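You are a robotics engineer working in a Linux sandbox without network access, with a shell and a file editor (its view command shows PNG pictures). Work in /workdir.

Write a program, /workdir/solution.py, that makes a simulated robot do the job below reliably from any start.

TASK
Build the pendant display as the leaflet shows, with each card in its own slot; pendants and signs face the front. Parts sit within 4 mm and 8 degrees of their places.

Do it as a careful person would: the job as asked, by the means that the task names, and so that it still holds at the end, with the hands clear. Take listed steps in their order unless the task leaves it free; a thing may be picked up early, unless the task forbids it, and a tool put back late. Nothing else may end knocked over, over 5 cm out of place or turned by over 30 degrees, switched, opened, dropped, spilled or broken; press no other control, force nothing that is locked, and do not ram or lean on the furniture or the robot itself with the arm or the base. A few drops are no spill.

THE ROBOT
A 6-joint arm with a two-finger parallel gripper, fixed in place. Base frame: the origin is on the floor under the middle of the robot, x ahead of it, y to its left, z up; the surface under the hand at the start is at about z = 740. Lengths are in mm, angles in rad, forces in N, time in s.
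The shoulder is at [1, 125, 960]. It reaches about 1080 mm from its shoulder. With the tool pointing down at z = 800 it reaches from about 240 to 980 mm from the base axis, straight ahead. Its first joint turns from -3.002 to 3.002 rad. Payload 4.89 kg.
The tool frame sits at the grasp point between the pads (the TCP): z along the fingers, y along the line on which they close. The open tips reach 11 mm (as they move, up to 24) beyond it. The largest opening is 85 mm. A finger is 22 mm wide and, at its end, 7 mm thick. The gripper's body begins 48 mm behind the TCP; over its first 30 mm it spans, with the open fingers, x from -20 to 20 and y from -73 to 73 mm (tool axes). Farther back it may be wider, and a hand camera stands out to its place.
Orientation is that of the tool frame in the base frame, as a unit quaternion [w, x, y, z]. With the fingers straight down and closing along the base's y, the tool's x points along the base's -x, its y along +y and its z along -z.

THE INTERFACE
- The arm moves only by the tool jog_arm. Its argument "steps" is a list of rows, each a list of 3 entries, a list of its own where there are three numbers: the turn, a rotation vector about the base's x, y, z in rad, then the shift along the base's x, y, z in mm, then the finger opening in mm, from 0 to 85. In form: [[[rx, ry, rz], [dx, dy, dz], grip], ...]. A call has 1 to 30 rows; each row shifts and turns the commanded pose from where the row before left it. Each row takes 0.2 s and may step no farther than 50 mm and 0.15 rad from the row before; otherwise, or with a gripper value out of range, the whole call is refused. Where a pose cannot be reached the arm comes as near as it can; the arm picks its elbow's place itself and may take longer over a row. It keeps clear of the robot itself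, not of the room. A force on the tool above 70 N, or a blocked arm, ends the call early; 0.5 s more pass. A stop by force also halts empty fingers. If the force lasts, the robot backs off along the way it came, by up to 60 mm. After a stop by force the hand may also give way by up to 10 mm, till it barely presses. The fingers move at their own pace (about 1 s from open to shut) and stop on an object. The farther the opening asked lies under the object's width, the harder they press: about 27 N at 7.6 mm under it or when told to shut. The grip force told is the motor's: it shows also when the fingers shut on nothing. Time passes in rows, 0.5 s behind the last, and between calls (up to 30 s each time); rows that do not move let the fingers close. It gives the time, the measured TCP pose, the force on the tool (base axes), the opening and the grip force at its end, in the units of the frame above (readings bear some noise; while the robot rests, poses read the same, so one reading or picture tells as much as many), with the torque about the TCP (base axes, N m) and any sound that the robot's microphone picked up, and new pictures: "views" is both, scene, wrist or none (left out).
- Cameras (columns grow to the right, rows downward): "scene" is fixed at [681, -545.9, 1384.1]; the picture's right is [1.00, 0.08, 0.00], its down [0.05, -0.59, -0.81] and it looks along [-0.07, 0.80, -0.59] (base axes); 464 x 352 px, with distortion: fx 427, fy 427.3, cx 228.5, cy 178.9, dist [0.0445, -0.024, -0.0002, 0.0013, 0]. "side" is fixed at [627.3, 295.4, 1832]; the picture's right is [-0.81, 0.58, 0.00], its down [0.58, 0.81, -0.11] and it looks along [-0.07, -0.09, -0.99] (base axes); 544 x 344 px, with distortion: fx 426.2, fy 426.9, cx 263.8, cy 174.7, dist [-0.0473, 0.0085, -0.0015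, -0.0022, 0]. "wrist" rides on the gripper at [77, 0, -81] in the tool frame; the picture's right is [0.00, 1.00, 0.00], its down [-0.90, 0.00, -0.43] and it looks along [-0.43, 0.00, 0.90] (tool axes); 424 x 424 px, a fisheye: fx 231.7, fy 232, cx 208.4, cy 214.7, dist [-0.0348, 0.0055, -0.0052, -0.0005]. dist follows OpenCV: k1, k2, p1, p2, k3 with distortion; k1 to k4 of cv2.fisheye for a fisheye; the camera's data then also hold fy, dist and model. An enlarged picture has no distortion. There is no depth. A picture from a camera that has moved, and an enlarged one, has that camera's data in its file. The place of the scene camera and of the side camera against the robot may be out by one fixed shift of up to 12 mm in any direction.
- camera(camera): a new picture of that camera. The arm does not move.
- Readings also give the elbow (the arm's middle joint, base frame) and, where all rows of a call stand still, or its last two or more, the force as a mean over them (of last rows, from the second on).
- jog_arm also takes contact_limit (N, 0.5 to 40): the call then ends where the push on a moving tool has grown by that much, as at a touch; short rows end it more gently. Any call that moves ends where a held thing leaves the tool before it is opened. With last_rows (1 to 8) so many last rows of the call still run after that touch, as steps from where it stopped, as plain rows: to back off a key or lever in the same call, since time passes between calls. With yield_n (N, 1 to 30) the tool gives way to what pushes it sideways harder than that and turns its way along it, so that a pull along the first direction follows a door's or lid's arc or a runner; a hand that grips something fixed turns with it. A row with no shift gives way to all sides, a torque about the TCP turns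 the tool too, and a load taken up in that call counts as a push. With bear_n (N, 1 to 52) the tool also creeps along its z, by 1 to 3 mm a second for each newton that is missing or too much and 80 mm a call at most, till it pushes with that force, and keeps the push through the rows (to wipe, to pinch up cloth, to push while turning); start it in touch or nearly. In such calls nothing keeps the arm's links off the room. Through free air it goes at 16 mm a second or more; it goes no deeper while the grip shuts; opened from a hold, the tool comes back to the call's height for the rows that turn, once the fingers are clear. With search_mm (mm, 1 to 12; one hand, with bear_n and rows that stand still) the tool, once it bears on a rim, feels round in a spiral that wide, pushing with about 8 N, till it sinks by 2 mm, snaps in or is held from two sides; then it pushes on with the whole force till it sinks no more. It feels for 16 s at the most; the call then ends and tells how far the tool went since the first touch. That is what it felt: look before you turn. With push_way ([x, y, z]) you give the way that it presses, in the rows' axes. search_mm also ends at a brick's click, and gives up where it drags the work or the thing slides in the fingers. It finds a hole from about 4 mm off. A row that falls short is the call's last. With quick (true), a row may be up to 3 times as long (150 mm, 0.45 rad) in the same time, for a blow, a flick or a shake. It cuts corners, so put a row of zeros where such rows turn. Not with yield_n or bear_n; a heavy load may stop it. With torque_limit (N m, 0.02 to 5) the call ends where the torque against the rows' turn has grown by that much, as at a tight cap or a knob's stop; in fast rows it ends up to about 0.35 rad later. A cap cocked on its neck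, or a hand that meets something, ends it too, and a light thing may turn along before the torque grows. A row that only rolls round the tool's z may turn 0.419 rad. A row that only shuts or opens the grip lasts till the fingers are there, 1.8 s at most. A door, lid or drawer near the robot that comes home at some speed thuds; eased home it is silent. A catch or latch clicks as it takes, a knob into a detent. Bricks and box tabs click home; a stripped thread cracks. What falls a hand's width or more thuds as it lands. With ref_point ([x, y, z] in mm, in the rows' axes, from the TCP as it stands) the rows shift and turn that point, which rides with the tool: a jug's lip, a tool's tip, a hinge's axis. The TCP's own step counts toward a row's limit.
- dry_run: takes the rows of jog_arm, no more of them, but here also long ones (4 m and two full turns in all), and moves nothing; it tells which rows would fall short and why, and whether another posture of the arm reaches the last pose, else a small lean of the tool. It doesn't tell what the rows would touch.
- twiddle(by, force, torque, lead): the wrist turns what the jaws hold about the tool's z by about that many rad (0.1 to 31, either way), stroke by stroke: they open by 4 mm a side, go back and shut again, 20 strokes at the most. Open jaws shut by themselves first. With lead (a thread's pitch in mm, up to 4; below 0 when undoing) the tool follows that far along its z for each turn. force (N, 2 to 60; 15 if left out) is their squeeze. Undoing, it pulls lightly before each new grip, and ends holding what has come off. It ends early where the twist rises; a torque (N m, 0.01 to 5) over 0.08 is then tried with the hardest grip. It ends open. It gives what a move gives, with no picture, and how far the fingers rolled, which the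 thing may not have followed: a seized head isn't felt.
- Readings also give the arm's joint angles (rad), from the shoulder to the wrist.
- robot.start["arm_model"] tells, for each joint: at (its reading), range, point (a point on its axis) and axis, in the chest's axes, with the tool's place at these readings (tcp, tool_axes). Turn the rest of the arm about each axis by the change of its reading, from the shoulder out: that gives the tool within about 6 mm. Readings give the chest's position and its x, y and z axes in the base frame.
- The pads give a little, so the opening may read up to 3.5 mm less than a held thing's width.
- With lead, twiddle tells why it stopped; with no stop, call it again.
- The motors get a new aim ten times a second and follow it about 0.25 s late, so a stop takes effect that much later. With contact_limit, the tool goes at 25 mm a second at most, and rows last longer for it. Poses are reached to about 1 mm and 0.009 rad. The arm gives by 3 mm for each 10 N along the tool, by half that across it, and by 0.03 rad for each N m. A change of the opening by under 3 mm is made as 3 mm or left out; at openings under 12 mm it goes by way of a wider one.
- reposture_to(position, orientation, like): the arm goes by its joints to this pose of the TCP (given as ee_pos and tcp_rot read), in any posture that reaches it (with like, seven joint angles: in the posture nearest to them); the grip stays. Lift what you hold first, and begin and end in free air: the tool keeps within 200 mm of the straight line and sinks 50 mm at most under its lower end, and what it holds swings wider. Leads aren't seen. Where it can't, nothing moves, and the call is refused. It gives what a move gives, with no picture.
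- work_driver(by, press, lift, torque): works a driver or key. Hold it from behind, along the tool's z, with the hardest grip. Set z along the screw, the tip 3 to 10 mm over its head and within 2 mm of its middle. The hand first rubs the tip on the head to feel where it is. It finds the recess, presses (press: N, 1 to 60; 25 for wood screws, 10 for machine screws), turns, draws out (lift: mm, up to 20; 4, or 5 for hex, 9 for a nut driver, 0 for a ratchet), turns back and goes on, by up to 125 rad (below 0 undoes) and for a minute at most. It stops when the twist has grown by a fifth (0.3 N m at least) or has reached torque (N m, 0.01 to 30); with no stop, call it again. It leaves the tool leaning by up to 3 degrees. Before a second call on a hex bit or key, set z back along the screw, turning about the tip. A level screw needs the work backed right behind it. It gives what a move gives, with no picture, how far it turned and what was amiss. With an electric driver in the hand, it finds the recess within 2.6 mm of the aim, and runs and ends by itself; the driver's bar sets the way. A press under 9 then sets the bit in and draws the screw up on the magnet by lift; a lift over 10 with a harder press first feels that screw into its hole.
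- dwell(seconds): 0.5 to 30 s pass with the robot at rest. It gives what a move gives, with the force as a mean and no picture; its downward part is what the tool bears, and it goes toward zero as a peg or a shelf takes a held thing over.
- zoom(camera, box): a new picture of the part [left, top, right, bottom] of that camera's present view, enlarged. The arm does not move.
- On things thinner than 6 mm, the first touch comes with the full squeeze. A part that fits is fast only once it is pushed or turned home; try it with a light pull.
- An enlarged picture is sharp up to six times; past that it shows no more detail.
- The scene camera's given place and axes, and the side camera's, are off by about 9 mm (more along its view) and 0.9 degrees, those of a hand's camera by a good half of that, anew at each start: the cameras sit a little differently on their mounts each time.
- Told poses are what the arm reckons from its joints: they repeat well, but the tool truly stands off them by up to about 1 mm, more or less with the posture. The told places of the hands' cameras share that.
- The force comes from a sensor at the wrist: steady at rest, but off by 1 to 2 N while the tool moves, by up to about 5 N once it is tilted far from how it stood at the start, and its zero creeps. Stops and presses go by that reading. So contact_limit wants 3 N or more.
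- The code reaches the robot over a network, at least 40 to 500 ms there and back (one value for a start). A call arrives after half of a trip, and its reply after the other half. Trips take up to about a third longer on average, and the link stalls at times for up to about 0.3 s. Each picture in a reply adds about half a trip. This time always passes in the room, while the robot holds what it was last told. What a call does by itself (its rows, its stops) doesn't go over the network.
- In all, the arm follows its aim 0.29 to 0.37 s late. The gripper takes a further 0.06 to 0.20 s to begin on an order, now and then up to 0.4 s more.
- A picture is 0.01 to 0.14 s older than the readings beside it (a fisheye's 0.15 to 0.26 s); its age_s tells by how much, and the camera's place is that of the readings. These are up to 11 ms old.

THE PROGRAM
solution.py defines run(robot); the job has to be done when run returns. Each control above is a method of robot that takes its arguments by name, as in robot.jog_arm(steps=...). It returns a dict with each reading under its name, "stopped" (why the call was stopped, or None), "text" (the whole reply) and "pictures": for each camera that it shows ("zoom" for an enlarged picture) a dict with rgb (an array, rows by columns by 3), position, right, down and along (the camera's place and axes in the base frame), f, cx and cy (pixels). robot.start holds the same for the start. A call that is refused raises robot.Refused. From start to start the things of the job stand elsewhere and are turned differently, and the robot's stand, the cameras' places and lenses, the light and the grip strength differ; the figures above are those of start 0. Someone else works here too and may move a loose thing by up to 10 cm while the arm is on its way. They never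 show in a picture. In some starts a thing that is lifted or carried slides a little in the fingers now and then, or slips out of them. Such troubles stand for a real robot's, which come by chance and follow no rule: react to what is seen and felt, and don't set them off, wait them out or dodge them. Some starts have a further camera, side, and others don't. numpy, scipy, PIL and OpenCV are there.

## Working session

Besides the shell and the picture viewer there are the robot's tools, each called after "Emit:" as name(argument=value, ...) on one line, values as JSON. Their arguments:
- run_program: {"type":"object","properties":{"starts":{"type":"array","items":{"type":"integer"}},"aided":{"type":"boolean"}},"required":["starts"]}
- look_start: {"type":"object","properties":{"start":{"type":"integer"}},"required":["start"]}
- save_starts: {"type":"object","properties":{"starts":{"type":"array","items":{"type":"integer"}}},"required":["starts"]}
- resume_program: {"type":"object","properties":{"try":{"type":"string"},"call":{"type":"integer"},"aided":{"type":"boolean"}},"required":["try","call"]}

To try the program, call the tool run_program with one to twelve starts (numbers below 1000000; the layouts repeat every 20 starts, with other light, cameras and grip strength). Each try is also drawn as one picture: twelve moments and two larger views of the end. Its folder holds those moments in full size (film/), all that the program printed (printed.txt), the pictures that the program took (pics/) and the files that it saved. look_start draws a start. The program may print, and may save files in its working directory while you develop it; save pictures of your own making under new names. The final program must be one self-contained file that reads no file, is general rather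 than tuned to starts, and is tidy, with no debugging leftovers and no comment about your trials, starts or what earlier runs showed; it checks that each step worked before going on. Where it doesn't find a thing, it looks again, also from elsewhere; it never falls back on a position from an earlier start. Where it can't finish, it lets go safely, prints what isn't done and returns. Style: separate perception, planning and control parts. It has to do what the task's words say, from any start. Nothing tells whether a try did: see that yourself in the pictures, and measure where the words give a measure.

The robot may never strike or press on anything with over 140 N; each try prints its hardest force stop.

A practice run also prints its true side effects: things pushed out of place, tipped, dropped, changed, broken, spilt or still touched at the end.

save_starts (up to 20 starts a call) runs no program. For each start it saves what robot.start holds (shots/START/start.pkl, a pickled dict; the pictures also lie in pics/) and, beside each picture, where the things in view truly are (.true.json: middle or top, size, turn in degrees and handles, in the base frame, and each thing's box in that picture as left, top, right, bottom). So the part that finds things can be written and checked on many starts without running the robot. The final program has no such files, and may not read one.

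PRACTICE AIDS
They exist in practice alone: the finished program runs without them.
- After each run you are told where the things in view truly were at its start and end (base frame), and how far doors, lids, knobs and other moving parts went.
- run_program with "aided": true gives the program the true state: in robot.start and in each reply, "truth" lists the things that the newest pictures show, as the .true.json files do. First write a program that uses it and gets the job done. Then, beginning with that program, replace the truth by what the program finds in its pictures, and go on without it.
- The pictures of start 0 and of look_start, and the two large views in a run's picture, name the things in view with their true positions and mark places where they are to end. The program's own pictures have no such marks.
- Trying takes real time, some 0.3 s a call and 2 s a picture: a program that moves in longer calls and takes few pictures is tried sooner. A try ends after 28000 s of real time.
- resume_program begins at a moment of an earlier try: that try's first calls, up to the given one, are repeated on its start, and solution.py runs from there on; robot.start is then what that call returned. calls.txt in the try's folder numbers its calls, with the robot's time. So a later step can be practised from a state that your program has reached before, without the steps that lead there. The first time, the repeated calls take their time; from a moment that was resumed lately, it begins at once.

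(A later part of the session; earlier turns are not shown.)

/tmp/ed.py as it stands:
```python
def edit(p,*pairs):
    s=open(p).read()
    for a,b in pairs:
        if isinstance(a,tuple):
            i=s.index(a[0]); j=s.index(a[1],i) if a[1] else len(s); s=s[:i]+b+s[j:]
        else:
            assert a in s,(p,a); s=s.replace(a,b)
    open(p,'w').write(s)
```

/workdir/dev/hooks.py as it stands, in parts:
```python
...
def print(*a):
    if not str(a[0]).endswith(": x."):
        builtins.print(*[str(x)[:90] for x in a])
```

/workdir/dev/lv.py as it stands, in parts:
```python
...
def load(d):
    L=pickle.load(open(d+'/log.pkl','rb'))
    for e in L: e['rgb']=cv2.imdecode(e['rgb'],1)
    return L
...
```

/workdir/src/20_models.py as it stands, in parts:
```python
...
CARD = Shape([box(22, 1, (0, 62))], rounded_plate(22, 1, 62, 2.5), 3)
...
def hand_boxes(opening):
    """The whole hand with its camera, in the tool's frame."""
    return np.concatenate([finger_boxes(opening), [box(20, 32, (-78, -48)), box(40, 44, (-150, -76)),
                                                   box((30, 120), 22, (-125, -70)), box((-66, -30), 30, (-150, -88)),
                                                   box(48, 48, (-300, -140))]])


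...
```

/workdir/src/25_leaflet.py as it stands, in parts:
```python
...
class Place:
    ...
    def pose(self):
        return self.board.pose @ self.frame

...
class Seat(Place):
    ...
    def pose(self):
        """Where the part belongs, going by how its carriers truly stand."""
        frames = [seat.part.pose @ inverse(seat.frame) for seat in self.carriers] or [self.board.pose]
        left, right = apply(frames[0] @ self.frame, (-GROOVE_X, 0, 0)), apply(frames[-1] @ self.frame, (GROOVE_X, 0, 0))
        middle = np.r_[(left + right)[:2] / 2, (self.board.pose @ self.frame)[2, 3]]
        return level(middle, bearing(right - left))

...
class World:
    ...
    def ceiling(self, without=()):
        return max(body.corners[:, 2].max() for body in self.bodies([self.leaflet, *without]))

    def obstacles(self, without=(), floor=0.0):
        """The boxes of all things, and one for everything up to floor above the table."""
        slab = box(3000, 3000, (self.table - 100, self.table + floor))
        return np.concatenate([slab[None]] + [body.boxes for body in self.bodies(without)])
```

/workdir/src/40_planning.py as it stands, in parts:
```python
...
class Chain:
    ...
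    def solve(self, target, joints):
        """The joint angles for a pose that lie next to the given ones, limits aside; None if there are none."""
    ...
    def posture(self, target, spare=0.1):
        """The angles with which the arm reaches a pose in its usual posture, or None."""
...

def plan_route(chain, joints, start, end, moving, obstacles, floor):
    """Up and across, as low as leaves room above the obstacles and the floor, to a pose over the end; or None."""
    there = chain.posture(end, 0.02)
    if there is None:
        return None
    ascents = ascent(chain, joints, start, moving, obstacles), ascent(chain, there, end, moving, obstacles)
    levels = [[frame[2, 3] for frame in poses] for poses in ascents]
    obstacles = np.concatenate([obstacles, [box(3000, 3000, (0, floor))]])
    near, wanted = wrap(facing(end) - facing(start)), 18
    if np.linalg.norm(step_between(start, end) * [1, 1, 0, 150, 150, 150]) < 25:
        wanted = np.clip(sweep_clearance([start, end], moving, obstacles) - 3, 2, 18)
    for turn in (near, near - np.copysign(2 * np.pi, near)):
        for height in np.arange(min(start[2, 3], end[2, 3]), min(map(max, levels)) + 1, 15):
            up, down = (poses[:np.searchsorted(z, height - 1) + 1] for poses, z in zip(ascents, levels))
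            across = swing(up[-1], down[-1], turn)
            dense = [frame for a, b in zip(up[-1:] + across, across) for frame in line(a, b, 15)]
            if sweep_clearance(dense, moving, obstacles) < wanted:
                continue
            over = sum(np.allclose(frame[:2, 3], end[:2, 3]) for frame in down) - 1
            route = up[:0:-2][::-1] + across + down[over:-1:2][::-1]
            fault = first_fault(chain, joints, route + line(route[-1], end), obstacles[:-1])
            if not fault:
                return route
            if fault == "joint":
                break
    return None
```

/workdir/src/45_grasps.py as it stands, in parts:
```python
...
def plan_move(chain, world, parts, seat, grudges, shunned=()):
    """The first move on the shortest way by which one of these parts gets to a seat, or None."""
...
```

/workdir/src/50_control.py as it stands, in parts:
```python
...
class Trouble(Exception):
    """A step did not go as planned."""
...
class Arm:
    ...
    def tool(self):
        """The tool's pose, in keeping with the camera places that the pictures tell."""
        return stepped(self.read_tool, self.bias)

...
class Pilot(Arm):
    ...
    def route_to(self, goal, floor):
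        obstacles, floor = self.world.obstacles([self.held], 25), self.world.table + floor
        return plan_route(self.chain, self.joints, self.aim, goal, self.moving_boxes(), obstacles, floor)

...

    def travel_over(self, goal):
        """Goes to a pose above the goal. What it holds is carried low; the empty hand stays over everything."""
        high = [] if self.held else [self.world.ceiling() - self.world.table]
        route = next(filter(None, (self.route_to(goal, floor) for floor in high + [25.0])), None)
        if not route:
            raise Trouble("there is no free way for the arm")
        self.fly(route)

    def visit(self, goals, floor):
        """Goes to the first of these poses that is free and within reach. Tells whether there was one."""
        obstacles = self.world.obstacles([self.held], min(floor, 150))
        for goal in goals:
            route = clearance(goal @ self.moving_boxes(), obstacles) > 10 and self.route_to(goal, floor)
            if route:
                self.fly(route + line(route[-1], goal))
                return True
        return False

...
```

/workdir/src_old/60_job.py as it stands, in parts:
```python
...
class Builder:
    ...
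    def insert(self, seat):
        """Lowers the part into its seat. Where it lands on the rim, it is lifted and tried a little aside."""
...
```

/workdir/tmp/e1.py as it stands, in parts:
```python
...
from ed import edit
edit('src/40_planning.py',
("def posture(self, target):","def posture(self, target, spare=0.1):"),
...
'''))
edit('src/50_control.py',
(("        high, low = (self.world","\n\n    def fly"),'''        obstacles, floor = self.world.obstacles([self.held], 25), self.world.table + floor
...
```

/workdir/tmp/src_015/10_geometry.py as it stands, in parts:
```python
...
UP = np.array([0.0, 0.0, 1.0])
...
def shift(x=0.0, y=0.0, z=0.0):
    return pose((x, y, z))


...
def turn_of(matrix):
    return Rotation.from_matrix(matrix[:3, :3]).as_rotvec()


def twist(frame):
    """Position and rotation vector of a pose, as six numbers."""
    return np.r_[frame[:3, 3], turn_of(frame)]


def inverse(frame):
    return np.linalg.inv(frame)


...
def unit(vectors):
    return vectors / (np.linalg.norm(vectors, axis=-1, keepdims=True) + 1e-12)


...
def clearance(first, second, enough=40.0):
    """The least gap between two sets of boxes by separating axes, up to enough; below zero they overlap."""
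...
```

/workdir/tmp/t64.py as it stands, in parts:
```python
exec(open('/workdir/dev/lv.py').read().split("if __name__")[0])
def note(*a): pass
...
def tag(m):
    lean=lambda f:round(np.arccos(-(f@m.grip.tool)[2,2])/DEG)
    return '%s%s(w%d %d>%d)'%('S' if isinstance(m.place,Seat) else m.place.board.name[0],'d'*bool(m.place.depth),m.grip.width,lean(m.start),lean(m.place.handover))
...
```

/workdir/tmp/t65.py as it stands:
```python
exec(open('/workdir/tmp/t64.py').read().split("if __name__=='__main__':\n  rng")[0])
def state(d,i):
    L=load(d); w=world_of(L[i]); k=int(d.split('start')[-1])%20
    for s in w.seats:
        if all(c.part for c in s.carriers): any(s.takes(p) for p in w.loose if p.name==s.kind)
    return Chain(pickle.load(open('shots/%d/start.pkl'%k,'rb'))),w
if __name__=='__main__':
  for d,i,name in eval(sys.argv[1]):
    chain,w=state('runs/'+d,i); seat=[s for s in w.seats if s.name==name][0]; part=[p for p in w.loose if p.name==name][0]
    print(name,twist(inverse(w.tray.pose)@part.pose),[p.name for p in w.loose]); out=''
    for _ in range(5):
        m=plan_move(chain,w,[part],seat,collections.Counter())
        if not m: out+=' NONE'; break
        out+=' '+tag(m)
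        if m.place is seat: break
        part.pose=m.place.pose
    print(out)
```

```bash
cd /workdir; cat > tmp/t66.py <<'EOF'
exec(open('/workdir/tmp/t65.py').read().split("if __name__=='__main__':\n  for d,i")[0])
d='runs/016_start2'; L=load(d); chain,w=state(d,463)
e=L[463]; start=vw(e).tool; goal=vw(L[461]).tool; goal=shift(z=12)@goal
held=[p for p in w.parts if p.name==e['held']][0]
moving=np.concatenate([hand_boxes(44),inverse(e['grasp'])@CARD.boxes]); obs=w.obstacles([held],25)
j=chain.posture(start); print(j,chain.posture(goal,0.02),chain.range)
_f=first_fault
def first_fault(chain,joints,poses,obstacles):
    r=_f(chain,joints,poses,obstacles)
    js=[]
    for p in poses:
        joints=chain.solve(p,joints); js.append(joints)
        if joints is None: break
    js=np.array([x for x in js if x is not None]); print(r,len(poses),js.min(0),js.max(0)); return r
print(plan_route(chain,j,start,goal,moving,obs,w.table+25) is not None)
print('--- header'); d='runs/016_start15'; L=load(d); chain,w=state(d,580); h=[p for p in w.parts if p.name=='header'][0]
print(twist(inverse(w.tray.pose)@h.pose), clearance(h.boxes,w.leaflet.boxes))
start=vw(L[580]).tool; m=plan_move(chain,w,[h],w.seats[17],collections.Counter()); print(m and tag(m))
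if m:
    goal=m.start@m.grip.tool@shift(z=-m.grip.standoff); print(twist(goal),w.ceiling(),chain.posture(goal,0.02))
    print(plan_route(chain,chain.posture(start),start,goal,hand_boxes(28),w.obstacles([],25),w.table+25) is not None)
EOF
python3 tmp/t66.py
```

```text
[-0.331  1.032  0.437  1.54   1.305 -1.316] [-0.452  1.138  1.133  2.832  0.583  2.181] [[-2.967  2.967]
 [-1.658  1.955]
 [ 0.035  2.862]
 [-1.152  4.765]
 [-2.967  2.967]
 [-3.054  3.054]]
reach 48 [-0.33   1.038  0.02   1.268  1.306 -1.524] [-0.302  1.239  0.423  1.531  1.401 -1.319]
reach 48 [-0.33   1.038 -0.009  1.252  1.306 -1.524] [-0.302  1.252  0.423  1.531  1.401 -1.319]
reach 49 [-0.33   1.038  0.167  1.35   1.306 -1.479] [-0.309  1.164  0.423  1.531  1.378 -1.319]
reach 49 [-0.33   1.039  0.16   1.345  1.306 -1.479] [-0.309  1.167  0.423  1.531  1.378 -1.319]
reach 49 [-0.33   1.039  0.153  1.341  1.306 -1.479] [-0.309  1.169  0.423  1.531  1.378 -1.319]
reach 50 [-0.33   1.039  0.146  1.336  1.306 -1.479] [-0.309  1.172  0.423  1.531  1.378 -1.319]
reach 50 [-0.33   1.039  0.138  1.331  1.306 -1.479] [-0.309  1.174  0.422  1.531  1.378 -1.319]
reach 50 [-0.33   1.039  0.13   1.326  1.306 -1.479] [-0.309  1.177  0.422  1.531  1.378 -1.319]
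reach 51 [-0.33   1.039  0.122  1.32   1.306 -1.479] [-0.309  1.18   0.422  1.531  1.378 -1.319]
reach 51 [-0.33   1.039  0.07   1.293  1.306 -1.479] [-0.309  1.204  0.422  1.531  1.378 -1.319]
reach 52 [-0.33   1.039  0.055  1.284  1.306 -1.479] [-0.309  1.21   0.422  1.531  1.378 -1.319]
reach 54 [-0.452  0.734  0.095  1.256  0.583 -4.102] [-0.186  1.163  1.269  2.834  1.779 -1.32 ]
reach 54 [-0.339  0.9    0.023  1.19   1.304 -1.687] [-0.282  1.178  0.686  1.655  1.485 -1.324]
reach 56 [-0.452  0.697  0.094  1.217  0.583 -4.102] [-0.187  1.137  1.251  2.834  1.779 -1.324]
reach 57 [-0.452  0.675  0.237  1.267  0.583 -4.102] [-0.188  1.137  1.246  2.835  1.778 -1.324]
joint 59 [-0.452  0.654  0.317  1.286  0.583 -4.102] [-0.189  1.137  1.239  2.834  1.778 -1.324]
reach 52 [-0.33   1.03   0.227  1.423  1.307 -1.311] [-0.262  1.155  0.449  1.571  1.534 -0.719]
reach 52 [-0.33   1.031  0.212  1.412  1.307 -1.311] [-0.262  1.159  0.447  1.568  1.534 -0.719]
reach 53 [-0.33   1.031  0.197  1.401  1.307 -1.311] [-0.262  1.163  0.445  1.566  1.534 -0.719]
reach 53 [-0.33   1.031  0.18   1.39   1.307 -1.311] [-0.262  1.168  0.443  1.564  1.534 -0.719]
reach 53 [-0.33   1.031  0.122  1.356  1.307 -1.311] [-0.263  1.194  0.441  1.561  1.533 -0.719]
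reach 54 [-0.33   1.031  0.093  1.338  1.307 -1.311] [-0.263  1.205  0.439  1.559  1.533 -0.719]
reach 54 [-0.33   1.032  0.058  1.317  1.307 -1.311] [-0.263  1.219  0.438  1.557  1.533 -0.719]
reach 54 [-0.33   1.032  0.014  1.291  1.307 -1.311] [-0.263  1.237  0.437  1.556  1.533 -0.719]
reach 55 [-0.33   1.032  0.218  1.413  1.307 -1.311] [-0.27   1.136  0.435  1.554  1.51  -0.797]
reach 55 [-0.33   1.032  0.204  1.403  1.307 -1.311] [-0.27   1.14   0.434  1.552  1.51  -0.797]
reach 56 [-0.33   1.033  0.189  1.393  1.307 -1.311] [-0.27   1.145  0.433  1.55   1.51  -0.797]
reach 58 [-0.339  0.899  0.05   1.225  1.304 -1.324] [-0.254  1.184  0.651  1.627  1.572 -0.555]
reach 58 [-0.339  0.9    0.159  1.291  1.304 -1.324] [-0.26   1.114  0.686  1.655  1.554 -0.641]
reach 60 [-0.343  0.845  0.05   1.185  1.304 -1.328] [-0.256  1.145  0.686  1.655  1.572 -0.557]
reach 61 [-0.347  0.793  0.206  1.244  1.304 -1.333] [-0.258  1.047  0.725  1.655  1.572 -0.559]
reach 63 [-0.352  0.744 -0.021  1.077  1.303 -1.337] [-0.255  1.135  0.773  1.655  1.586 -0.473]
reach 64 [-0.352  0.742  0.155  1.178  1.303 -1.337] [-0.26   1.032  0.815  1.625  1.572 -0.562]
reach 65 [-0.357  0.701  0.243  1.2    1.303 -1.342] [-0.262  0.966  0.815  1.625  1.572 -0.564]
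reach 67 [-0.362  0.656  0.303  1.208  1.303 -1.347] [-0.265  0.962  0.815  1.625  1.572 -0.566]
reach 68 [-0.372  0.567 -0.045  0.942  1.302 -1.358] [-0.259  1.059  0.913  1.655  1.595 -0.391]
reach 69 [-0.378  0.527  0.115  1.001  1.302 -1.364] [-0.261  0.959  0.937  1.655  1.595 -0.393]
reach 71 [-0.383  0.488  0.234  1.038  1.301 -1.37 ] [-0.264  0.904  0.957  1.655  1.596 -0.396]
reach 74 [-0.396  0.408  0.242  0.978  1.301 -1.383] [-0.266  0.962  1.035  1.625  1.599 -0.31 ]
reach 76 [-0.402  0.373  0.306  0.986  1.3   -1.39 ] [-0.27   0.962  1.046  1.625  1.6   -0.313]
reach 78 [-0.417  0.299  0.279  0.908  1.3   -1.404] [-0.274  0.904  1.107  1.655  1.6   -0.227]
reach 81 [-0.441  0.189  0.071  0.699  1.299 -1.429] [-0.282  0.904  1.205  1.655  1.603 -0.054]
reach 84 [-0.459  0.121  0.296  0.782  1.298 -1.448] [-0.289  0.962  1.25   1.625  1.604 -0.061]
reach 88 [-0.502 -0.018  0.044  0.523  1.297 -1.493] [-0.304  0.904  1.359  1.655  1.606  0.179]
reach 93 [-0.611 -0.256  0.109  0.436  1.296 -1.606] [-0.329  0.904  1.525  1.655  1.609  0.451]
False
--- header
[ 71.199 -90.597 145.412   2.181   0.114   2.178] 40.0
td(w4 30>60)
[538.53  522.385 984.078   2.424   1.297  -0.583] 1027.3675103233763 [0.716 0.905 0.622 1.04  1.795 2.931]
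False
```

```bash
cd /workdir; python3 - <<'EOF'
import sys; sys.path.insert(0,'/workdir/dev')
from ed import edit
edit('src/50_control.py',
(('    def travel_over(self, goal):','    def visit(self'),
'''    def travel_over(self, goal):
        """Goes to a pose above the goal, if need be by way of the open air nearer to the shoulder.

        What it holds is carried low; the empty hand stays over everything.
        """
        floors = [self.world.ceiling() - self.world.table] * (not self.held) + [25.0]
        for frame in (self.aim, goal, None):
            route = next(filter(None, (self.route_to(goal, floor) for floor in floors)), None)
            if route:
                return self.fly(route)
            if frame is not None:
                note("DETOUR")  # dev
                self.visit(detours(self.chain, frame, self.world.ceiling([self.held])), floors[0])
        raise Trouble("there is no free way for the arm")

'''))
edit('src/40_planning.py',
('def plan_route(chain','''def detours(chain, frame, ceiling):
    """Poses like this one above the ceiling, where the arm is far from stretched and free to turn the tool."""
    shoulder = chain.points[0] * (1, 1, 0)
    outward = unit(frame[:3, 3] * (1, 1, 0) - shoulder)
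    return [pose(shoulder + radius * outward + (ceiling + height) * UP, turn_of(frame))
            for radius in (550, 450, 650) for height in (100, 50, 200)]


def plan_route(chain'''))
EOF
cat > tmp/t66.py <<'EOF'
exec(open('/workdir/tmp/t65.py').read().split("if __name__=='__main__':\n  for d,i")[0])
class Fake(Pilot):
    def __init__(s,chain,w,start,held,grasp,opening):
        s.chain,s.world,s.aim,s.held,s.grasp,s.grip,s._o=chain,w,start,held,grasp,opening,opening; s._j=chain.posture(start)
    joints=property(lambda s:s._j); opening=property(lambda s:s._o)
    def fly(s,route):
        for f in route: s._j=s.chain.solve(f,s._j)
        s.aim=route[-1]; print('fly',len(route),twist(s.aim),s._j)
d='runs/016_start2'; L=load(d); chain,w=state(d,463)
e=L[463]; start=vw(e).tool; goal=vw(L[461]).tool; goal=shift(z=12)@goal
held=[p for p in w.parts if p.name==e['held']][0]
t=time.time(); Fake(chain,w,start,held,e['grasp'],44).travel_over(goal); print(time.time()-t)
print('--- header'); d='runs/016_start15'; L=load(d); chain,w=state(d,580); h=[p for p in w.parts if p.name=='header'][0]
start=vw(L[580]).tool; m=plan_move(chain,w,[h],w.seats[17],collections.Counter()); print(m and tag(m))
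goal=m.start@m.grip.tool@shift(z=-m.grip.standoff); print(twist(goal))
t=time.time(); Fake(chain,w,start,None,None,28).travel_over(goal); print(time.time()-t)
EOF
python3 tmp/t66.py
```

```text
fly 13 [606.907 -59.08  983.737  -1.38    2.542   0.188] [-0.479  0.122  1.893  2.045  1.297 -1.469]
fly 51 [963.514 -64.998 840.787  -2.211  -0.956  -1.353] [-0.452  1.114  1.139  2.814  0.583  2.181]
1.229396104812622
--- header
td(w4 30>60)
[538.53  522.385 984.078   2.424   1.297  -0.583]
fly 8 [ 608.293   43.198 1127.368   -1.452    2.233    0.401] [-0.409 -0.01   1.708  1.703  1.034 -1.561]
fly 38 [ 431.473  405.495 1127.368    2.424    1.297   -0.583] [0.689 0.423 1.059 1.001 1.808 2.906]
fly 6 [ 538.53   522.385 1059.078    2.424    1.297   -0.583] [0.716 0.965 0.316 0.794 1.795 2.931]
0.8282144069671631
```

```bash
cd /workdir; sed -n '1,62p' runs/016_start5/notes.txt | grep -v "rail\|orient" | cut -c1-170 | tail -42
```

```text
[33|14] pick side [-0.599 -0.388 -0.     0.    -0.    -0.003]
[35|14] grip 12.1 [-0.2  0.9 -0.1]
[38|15] base 0.73 [ 0.182 -0.434 -0.261 -0.     0.    -0.   ]
[38|15] held 0.75 [-0.958  0.133  0.042  0.002 -0.     0.001]
[38|15] miss 0.92 [-0.93   0.524 71.356  0.    -0.002  0.004]
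[40|16] base 0.8 [-0.24  -0.843 -0.532  0.     0.    -0.004]
[40|16] held 0.77 [ 0.765 -0.193 -0.091  0.003 -0.002 -0.001]
[40|16] miss 1.02 [ 0.755  0.516 -0.637  0.    -0.001  0.01 ]
[42|17] base 0.79 [-0.169  0.088 -0.136 -0.     0.    -0.   ]
[42|17] held 0.85 [ 0.227  0.093  0.006  0.001 -0.     0.   ]
[42|17] miss 0.72 [-0.65  -0.572  0.344 -0.002 -0.002 -0.   ]
[44|17] STOP stopped in row 15: the force on the tool changed by as muc [-0.3 -0.2  0.4]
[44|17] down (0, 0) True [-0.799  0.285  3.586  0.    -0.     0.004] 3.6 [-0.3 -0.2  0.4]
[45|17] STOP stopped in row 8: the force on the tool changed by as much [ 0.7  0.1 -0.5]
[45|17] down (0, 0) True [-0.864  0.446  2.827  0.     0.002  0.006] 2.8 [ 0.7  0.1 -0.5]
[50|18] base 0.46 [-2.997 -2.447  0.564 -0.     0.    -0.034]
[50|18] rival 0.78
[50|18] SEATED left side 0.78 [-2.55   0.762  4.473  0.009  0.047  0.003]
[55|20] examine side [(0.31)] [-1.324  1.246  4.12   0.026  0.007  0.053]
[68|28] base 0.81 [ 0.771 -0.613  0.234  0.    -0.     0.012]
[68|28] rack 0.84 [ 0.718 -1.706 -0.25  -0.     0.    -0.012]
[68|28] hunt [((1.44), [557.0, -1.0, 818.0]), ((1.44), [557.0, -1.0, 818.0]), ((1.03), [558.0, -1.0, 818.0])]
[74|30] examine side [(0.72)] [-0.138  0.559 -0.032  0.005 -0.002  0.007]
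[74|30] MOVE left side side 2.3 Seat [-130.      15.       8.       0.       0.       1.571] [20.    -0.    70.298 -3.142  0.     0.   ] 12.0 0.0
[76|31] pick side [ 0.425 -0.628 -0.176 -0.001 -0.001 -0.   ]
[79|32] pick side [-0.577  0.517  0.     0.    -0.    -0.012]
[81|32] grip 12.1 [-0.1  0.3 -0.2]
[84|33] base 0.77 [-1.165 -1.032 -0.111 -0.    -0.    -0.004]
[84|33] held 0.65 [ 0.36  -0.135 -0.069  0.002  0.    -0.001]
[84|33] miss 1.57 [ 1.543 -0.253 11.952  0.004 -0.     0.005]
[86|34] base 0.81 [ 0.592 -0.003 -0.22  -0.     0.    -0.001]
[86|34] held 0.81 [-0.013  0.018 -0.013  0.002  0.001  0.   ]
[86|34] miss 1.05 [ 0.136  0.761  0.133  0.004 -0.001  0.005]
[88|35] base 0.81 [ 0.222  0.019 -0.124 -0.     0.    -0.   ]
[88|35] held 0.82 [-0.099  0.126  0.009 -0.001  0.001  0.001]
[88|35] miss 0.65 [-0.056 -0.538 -0.186 -0.005 -0.001 -0.002]
[90|35] STOP stopped in row 18: the force on the tool changed by as muc [0.3 0.7 0.3]
[90|35] down (0, 0) True [-0.338  0.092  0.514 -0.005 -0.001  0.   ] 0.5 [0.3 0.7 0.3]
[95|36] base 0.75 [-0.3    0.262  0.776 -0.     0.     0.002]
[95|36] rival 0.78
[95|36] SEATED left side 0.78 [-0.303  0.136  0.018 -0.001  0.007  0.001]
[95|36] MOVE right side side 0.2 Seat [130.     15.      8.      0.      0.      1.571] [20.     0.    70.298  0.     3.142  0.   ] 12.0 0.0
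```

```bash
cd /workdir && ls && wc -l src/*.py && cat dev/build.sh && cat dev/hooks.py && ls runs | tail -20
```

```text
__pycache__
dev
pics
runs
shots
solution.py
src
src_old
start0
tmp
   133 src/10_geometry.py
   200 src/20_models.py
   159 src/25_leaflet.py
   242 src/30_vision.py
   297 src/35_finding.py
   182 src/37_hunting.py
   164 src/40_planning.py
   245 src/45_grasps.py
   165 src/50_control.py
   271 src/55_survey.py
   263 src/60_job.py
  2321 total
#!/bin/bash
# usage: build.sh [extra dev files...]
cd /workdir; cat src/*.py "$@" > solution.py; python3 -m py_compile solution.py && wc -l solution.py


# ---------------------------------------------------------------- dev hooks
import pickle, traceback
np.set_printoptions(precision=3, suppress=True, linewidth=200)
NOTES, LOG, CALLS = [], [], [0]
ORDER = lambda seats: seats


def note(*a):
    NOTES.append("[%d|%d] " % (CALLS[0], len(LOG) - 1) + " ".join(str(x) for x in a).replace("np.float64", "").replace("np.float32", ""))


_run, _Builder = run, Builder


class Spy:
    def __init__(self, robot):
        self.robot, self.start, self.Refused, self.builder, self.last = robot, robot.start, robot.Refused, None, {}

    def __getattr__(self, name):
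        def call(**k):
            r = getattr(self.robot, name)(**k)
            CALLS[0] += 1
            for p in r["pictures"].values():
                b = self.builder
                bodies = [(x.name, [n for n, s in globals().items() if s is x.shape][0], x.pose.copy()) for x in b.world.bodies()]
                LOG.append(dict(p, rgb=cv2.imencode(".png", p["rgb"])[1], call=CALLS[0], mount=b.pilot.mount, opening=b.pilot.opening,
                                bodies=bodies, held=b.pilot.held.name if b.pilot.held else None, grasp=b.pilot.grasp, truth=r.get("truth")))
            return r
        return call


def run(robot):
    spy = Spy(robot)
    global Builder

    class Builder(_Builder):
        def __init__(self, robot):
            super().__init__(robot)
            spy.builder = self
    try:
        _run(spy)
    except BaseException as e:
        note("CRASH", traceback.format_exc()[-900:])
        print("CRASH", repr(e))
    open("notes.txt", "w").write("\n".join(NOTES) + "\n")
    pickle.dump(LOG, open("log.pkl", "wb"))


import builtins
def print(*a):
    if not str(a[0]).endswith(": x."):
        builtins.print(*[str(x)[:90] for x in a])
010_start7
010_start9
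011_start11
011_start12
011_start4
011_start7
012_start17
012_start18
012_start19
013_start10
013_start13
014_start0
014_start15
014_start17
014_start2
015_start15
015_start2
016_start15
016_start2
016_start5
```

```bash
cd /workdir && cat src/60_job.py
```

```text
# ======================================================================
# Control: picking a part up and setting it down
# ======================================================================

ENTRY = 9.0         # how far over the rim of its place a part is lined up
PROBES = [(0, 0), (0, -4.5), (0, 0), (-1.5, 0), (1.5, 0), (0, 1.3), (0, -1.3), (-3, 0), (3, 0), (0, 2.6), (0, -2.6),
          (-1.5, 1.3), (1.5, -1.3), (1.5, 1.3), (-1.5, -1.3), (-4.5, 0), (4.5, 0), (-6, 0), (6, 0)]


class Handler:
    """Carries out moves, by sight and by touch."""

    def __init__(self, pilot, surveyor):
        self.pilot, self.surveyor = pilot, surveyor

    def carry_out(self, move):
        """Takes the part to its place. If it won't go there, it is put back where it was."""
        pilot = self.pilot
        origin = self.pick(move)
        taken = pilot.grasp
        for last_try in (False, True):
            try:
                self.align(move, taken)
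                self.lower(move.place)
                return self.release(move.grip.width, move.grip.standoff)
            except Slip:
                raise
            except Trouble as trouble:
                note("TROUBLE", trouble)  # dev
                pilot.feel_to(shift(z=40) @ pilot.aim, 4.0, 15)
                if last_try:
                    pilot.travel_over(shift(z=30) @ origin)
                    raise
                self.surveyor.look_round(move.place.pose[:3, 3], ((-60, 15), (60, 15)))

    def pick(self, move):
        """Grips a part and lifts it. Gives the tool's pose at the grip."""
        pilot, part, grip = self.pilot, move.part, move.grip
        part.pose, wider = move.start, hand_boxes(grip.width + 2 * SPARE)
        roomy = grip.width < 5 and clearance(part.pose @ grip.tool @ wider, pilot.world.obstacles([part])) > 5
        pilot.grip = grip.width + SPARE * (1 + roomy)
        hover = part.pose @ grip.tool @ shift(z=-grip.standoff)
        pilot.travel_over(hover)
        if pilot.aim[2, 3] > hover[2, 3] + 5 and pilot.feel_to(hover, 20.0, 8):
            raise Trouble(f"the hand met something on its way to the {part.name}")
        for reach in (6, 0):
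            before = part.pose  # dev
            if not self.surveyor.fit_loose(part, reach):
                raise Trouble(f"the {part.name} is not where it was")
            note("pick", part.name, twist(inverse(before) @ part.pose))  # dev
            if pilot.feel_to(shift(z=3 * grip.by_edges) @ plumb(part) @ grip.tool, 4.0, 6):
                raise Trouble(f"the fingers met something at the {part.name}")
        if grip.by_edges:
            self.touch_down(grip)
        pilot.set_grip(0)
        note("grip", pilot.reading["opening"], pilot.force)  # dev
        if not pilot.holds(grip.width):
            raise Trouble(f"the {part.name} is not between the fingers")
        origin, off = pilot.aim, twist(inverse(plumb(part) @ grip.tool) @ pilot.tool) * (1, 0, 1, 0, 1, 0)
        pilot.held, pilot.held_width, pilot.grasp = part, grip.width, grip.tool @ pose(off[:3], off[3:])
        if pilot.feel_to(shift(z=22) @ pilot.tool, 2.0, 15):
            raise Trouble(f"the {part.name} does not come free")
        return origin

    def touch_down(self, grip):
        """Feels for what a thin part lies on, and backs off as far as the fingertips advance when they shut."""
        pilot = self.pilot
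        advance = fingertip(grip.width) - fingertip(grip.width + SPARE)
        if pilot.feel_to(shift(z=-advance - 7) @ pilot.aim, 0.8, 3):
            note("touch", pilot.tool[2, 3], pilot.aim[2, 3], pilot.force)  # dev
            pilot.follow([pilot.aim @ shift(z=-0.8 * advance)])

    def align(self, move, taken):
        """Brings the held part over its place, seeing both in the same pictures."""
        pilot, part, place = self.pilot, move.part, move.place

        def entry(height=ENTRY):
            return shift(*place.way * (place.depth + height)) @ place.handover

        pilot.travel_over(entry(ENTRY + 12) @ pilot.grasp)
        for attempt in range(4):
            part.pose = pilot.tool @ inverse(pilot.grasp)
            goal = part.at(place.handover).corners
            feet = goal[:, 2] < goal[:, 2].min() + 6
            views = pilot.look(np.r_[part.corners, goal[feet].mean(0) + CORNERS * (40, 40, 10)])
            if not self.surveyor.fit_board(views, place.board, 0 if attempt else 5) and place.depth and not attempt:
                raise Trouble(f"the {place.board.name} is not where it was")
            self.surveyor.fit_held(views, taken, move.grip.regular)
            miss = np.abs((part.corners - part.at(entry()).corners)[feet, :2]).max()
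            note("miss", round(miss, 2), twist(inverse(entry()) @ part.pose))  # dev
            if attempt and miss < (0.9 if place.depth else 3):
                break
            if attempt:
                pilot.aim = stepped(pilot.aim, 0.6 * step_between(pilot.aim, pilot.tool))
            if pilot.feel_to(entry() @ pilot.grasp, 4.0, 6):
                raise Trouble(f"the {part.name} met something over its place")

    def lower(self, place):
        """Lowers the part till it stops. Where it lands on a slot's rim, it is lifted and tried a little aside."""
        pilot, part, way = self.pilot, self.pilot.held, place.way
        goal, start, slide = part.at(place.handover), pilot.aim, 0.0
        across = goal.pose[:3, 1]
        for x, y in PROBES if place.depth else PROBES[:1]:
            above = shift(*np.cross(across, way) * x + across * y) @ start
            pilot.follow(line(pilot.aim, shift(*way * ((start - pilot.aim)[:3, 3] @ way)) @ pilot.aim, 8) + [above])
            for limit in (6, 18):
                touched = pilot.feel_to(shift(*-way * (ENTRY + place.depth + 5)) @ above, 1.4, limit)
                part.pose = pilot.tool @ inverse(pilot.grasp)
                height = (part.middle - goal.middle) @ way
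                note("down", (x, y), bool(touched), twist(inverse(goal.pose) @ part.pose), round(height, 1), pilot.force)  # dev
                if part.shape in PLATES or not 1.8 < height < place.depth - 2:
                    break
            if height < slide + (place.leeway if place.depth else 8):
                part.pose = part.likely = place.pose
                return
            slide = max(slide, height - place.depth)
        raise Trouble(f"the {part.name} does not go into its place")

    def release(self, width, standoff):
        """Opens the fingers and draws them off the part."""
        pilot = self.pilot
        pilot.held, pilot.held_width = None, 0.0
        pilot.set_grip(min(width + SPARE, 85.0))
        pilot.follow(line(pilot.aim, pilot.aim @ shift(z=-standoff), 8))

    def back_off(self):
        """After a trouble: sets a held part down on what is under it, lets go and draws the hand back."""
        pilot, part = self.pilot, self.pilot.held
        if part:
            pilot.held_width, width = 0.0, pilot.held_width
            if pilot.holds(width):
                height = part.at(pilot.tool @ inverse(pilot.grasp)).corners[:, 2].min() - pilot.world.table
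                pilot.feel_to(shift(z=-height - 3) @ pilot.aim, 3.0, 5)
            part.pose = part.likely = pilot.tool @ inverse(pilot.grasp)
        self.release(max(pilot.opening, pilot.grip - SPARE), HOVER + 15)

    def drag(self, drag):
        """Presses the shut fingertips on a part and draws it along."""
        pilot, part = self.pilot, drag.part
        pilot.grip = 0.0
        pilot.travel_over(shift(z=HOVER) @ drag.tool)
        if pilot.feel_to(shift(z=8) @ drag.tool, 4.0, 6) or not pilot.feel_to(shift(z=-8) @ drag.tool, 0.8, 3):
            raise Trouble(f"the {part.name} is not under the fingertips")
        pilot.follow([shift(z=-1.2) @ pilot.tool])
        note("drag", pilot.force, twist(inverse(drag.tool) @ pilot.tool))  # dev
        start = pilot.tool
        pilot.feel_to(shift(*drag.way) @ pilot.aim, 3.0, 15)
        note("dragged", pilot.force, twist(inverse(drag.tool) @ pilot.tool))  # dev
        part.pose = shift(*(pilot.tool - start)[:3, 3]) @ part.pose
        pilot.follow(line(pilot.aim, shift(z=HOVER) @ pilot.aim, 8))


# ======================================================================
# The job
# ======================================================================

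class Builder:
    """Fills the seats in the leaflet's order. One that can't be filled for now is tried again after the next."""

    STEPS, DRAGS = 30, 3    # for one seat, at most

    def __init__(self, robot):
        self.world = World()
        self.pilot = Pilot(robot, self.world)
        self.surveyor = Surveyor(self.pilot, self.world, robot.start["pictures"]["scene"])
        self.handler = Handler(self.pilot, self.surveyor)
        self.steps, self.grudges = collections.Counter(), collections.defaultdict(collections.Counter)

    def build(self):
        """Builds the display, looks it over, and puts right what has been disturbed on the way."""
        seats = self.world.seats
        self.surveyor.survey()
        for _ in range(3):
            while any(self.fill(seat) for seat in seats if seat.ready and self.steps[seat] < self.STEPS):
                pass
            plates = [seat for seat in seats if seat.part and seat.part.shape in PLATES]
            for _, row in itertools.groupby(plates, lambda seat: seat.carriers):
                self.surveyor.inspect(list(row))
            if all(seat.part for seat in seats):
                return

    def fill(self, seat):
        """Works on a seat for as long as there is a step to take. Tells whether the display has changed."""
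        world, built = self.world, self.world.built
        try:
            if all(part.name != seat.kind for part in world.loose):
                self.steps[seat] += 6
                self.surveyor.find_again(next(p for p in world.parts if p.name == seat.kind and p.pose is None))
            while not seat.part and self.steps[seat] < self.STEPS:
                self.steps[seat] += 1
                for rail in [part for part in world.loose if part.shape is RAIL and self.steps[seat] % 5 == 0]:
                    self.surveyor.seek(rail)
                self.attempt(self.next_step(seat), seat)
        except Trouble as trouble:
            print(f"The {seat.name} has to wait: {trouble}.")
            note("FAILED", seat.name, trouble)  # dev
        return world.built != built

    def next_step(self, seat):
        """A move or drag that helps to fill the seat. What lies where the display is built goes first."""
        world, chain, grudges = self.world, self.pilot.chain, self.grudges[seat]
        intruders = [part for part in world.loose if world.in_the_way(part)]
        fitting = [part for part in intruders or world.loose if part.name == seat.kind]
        if not seat.ready:
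            fitting, intruders = [], [part for part in fitting if world.board_under(part) is world.base]
        if not fitting + intruders:
            raise Trouble("it can't be found" if seat.ready else "what carries it is not in place")
        part = (fitting + intruders)[0]
        step = (plan_move(chain, world, fitting, seat, grudges) or plan_move(chain, world, intruders, None, grudges)
                or grudges["drags"] < self.DRAGS and plan_drag(chain, world, part, grudges)
                or plan_clearing(chain, world, part, grudges))
        if not step:
            raise Trouble(f"there is no room to grip the {part.name}")
        return step

    def attempt(self, step, seat):
        """Carries out a move or a drag, and sees where the part has got to."""
        part, hints, grudges = step.part, [step.part.pose], self.grudges[seat]
        if isinstance(step, Move): note("MOVE", seat.name, part.name, round(step.cost, 1), type(step.place).__name__, twist(step.place.frame), twist(step.grip.tool), step.grip.width, round(np.linalg.norm(twist(step.place.short)[3:]), 2))  # dev
        else: note("DRAG", part.name, step.cost, twist(step.tool), step.way)  # dev
        self.world.unseat(part)
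        try:
            if isinstance(step, Drag):
                self.handler.drag(step)
            else:
                hints.append(step.place.pose)
                grudges[step.place.frame.tobytes()] += 2 * (step.place is not seat)
                self.handler.carry_out(step)
                seat.part = part if step.place is seat else None
        except Trouble as trouble:
            print(f"{seat.name}: {trouble}.")
            note("TROUBLE", trouble)  # dev
            self.handler.back_off()
            if isinstance(trouble, Slip):
                return self.surveyor.find_again(part, hints)
            if isinstance(step, Move):
                grudges[step.grip] += 3
            self.surveyor.look_round(part.middle, ((-60, 15), (60, 15)))
        if seat.part:
            self.surveyor.inspect([seat])
        else:
            self.surveyor.seek(part, hints)

    def finish(self):
        """Leaves the hand empty and above everything."""
        pilot = self.pilot
        if pilot.held:
            self.handler.back_off()
        rise = max(self.world.table + 260 - pilot.aim[2, 3], 0)
        pilot.follow(line(pilot.aim, shift(z=rise) @ pilot.aim, 20))


def run(robot):
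    builder = Builder(robot)
    for stage in (builder.build, builder.finish):
        try:
            stage()
        except (Trouble, robot.Refused) as trouble:
            print(f"Stopped: {trouble}.")
    missing = [seat.name for seat in builder.world.seats if not seat.part]
    print("Not in place: " + ", ".join(missing) + "." if missing else "The display is built.")
```

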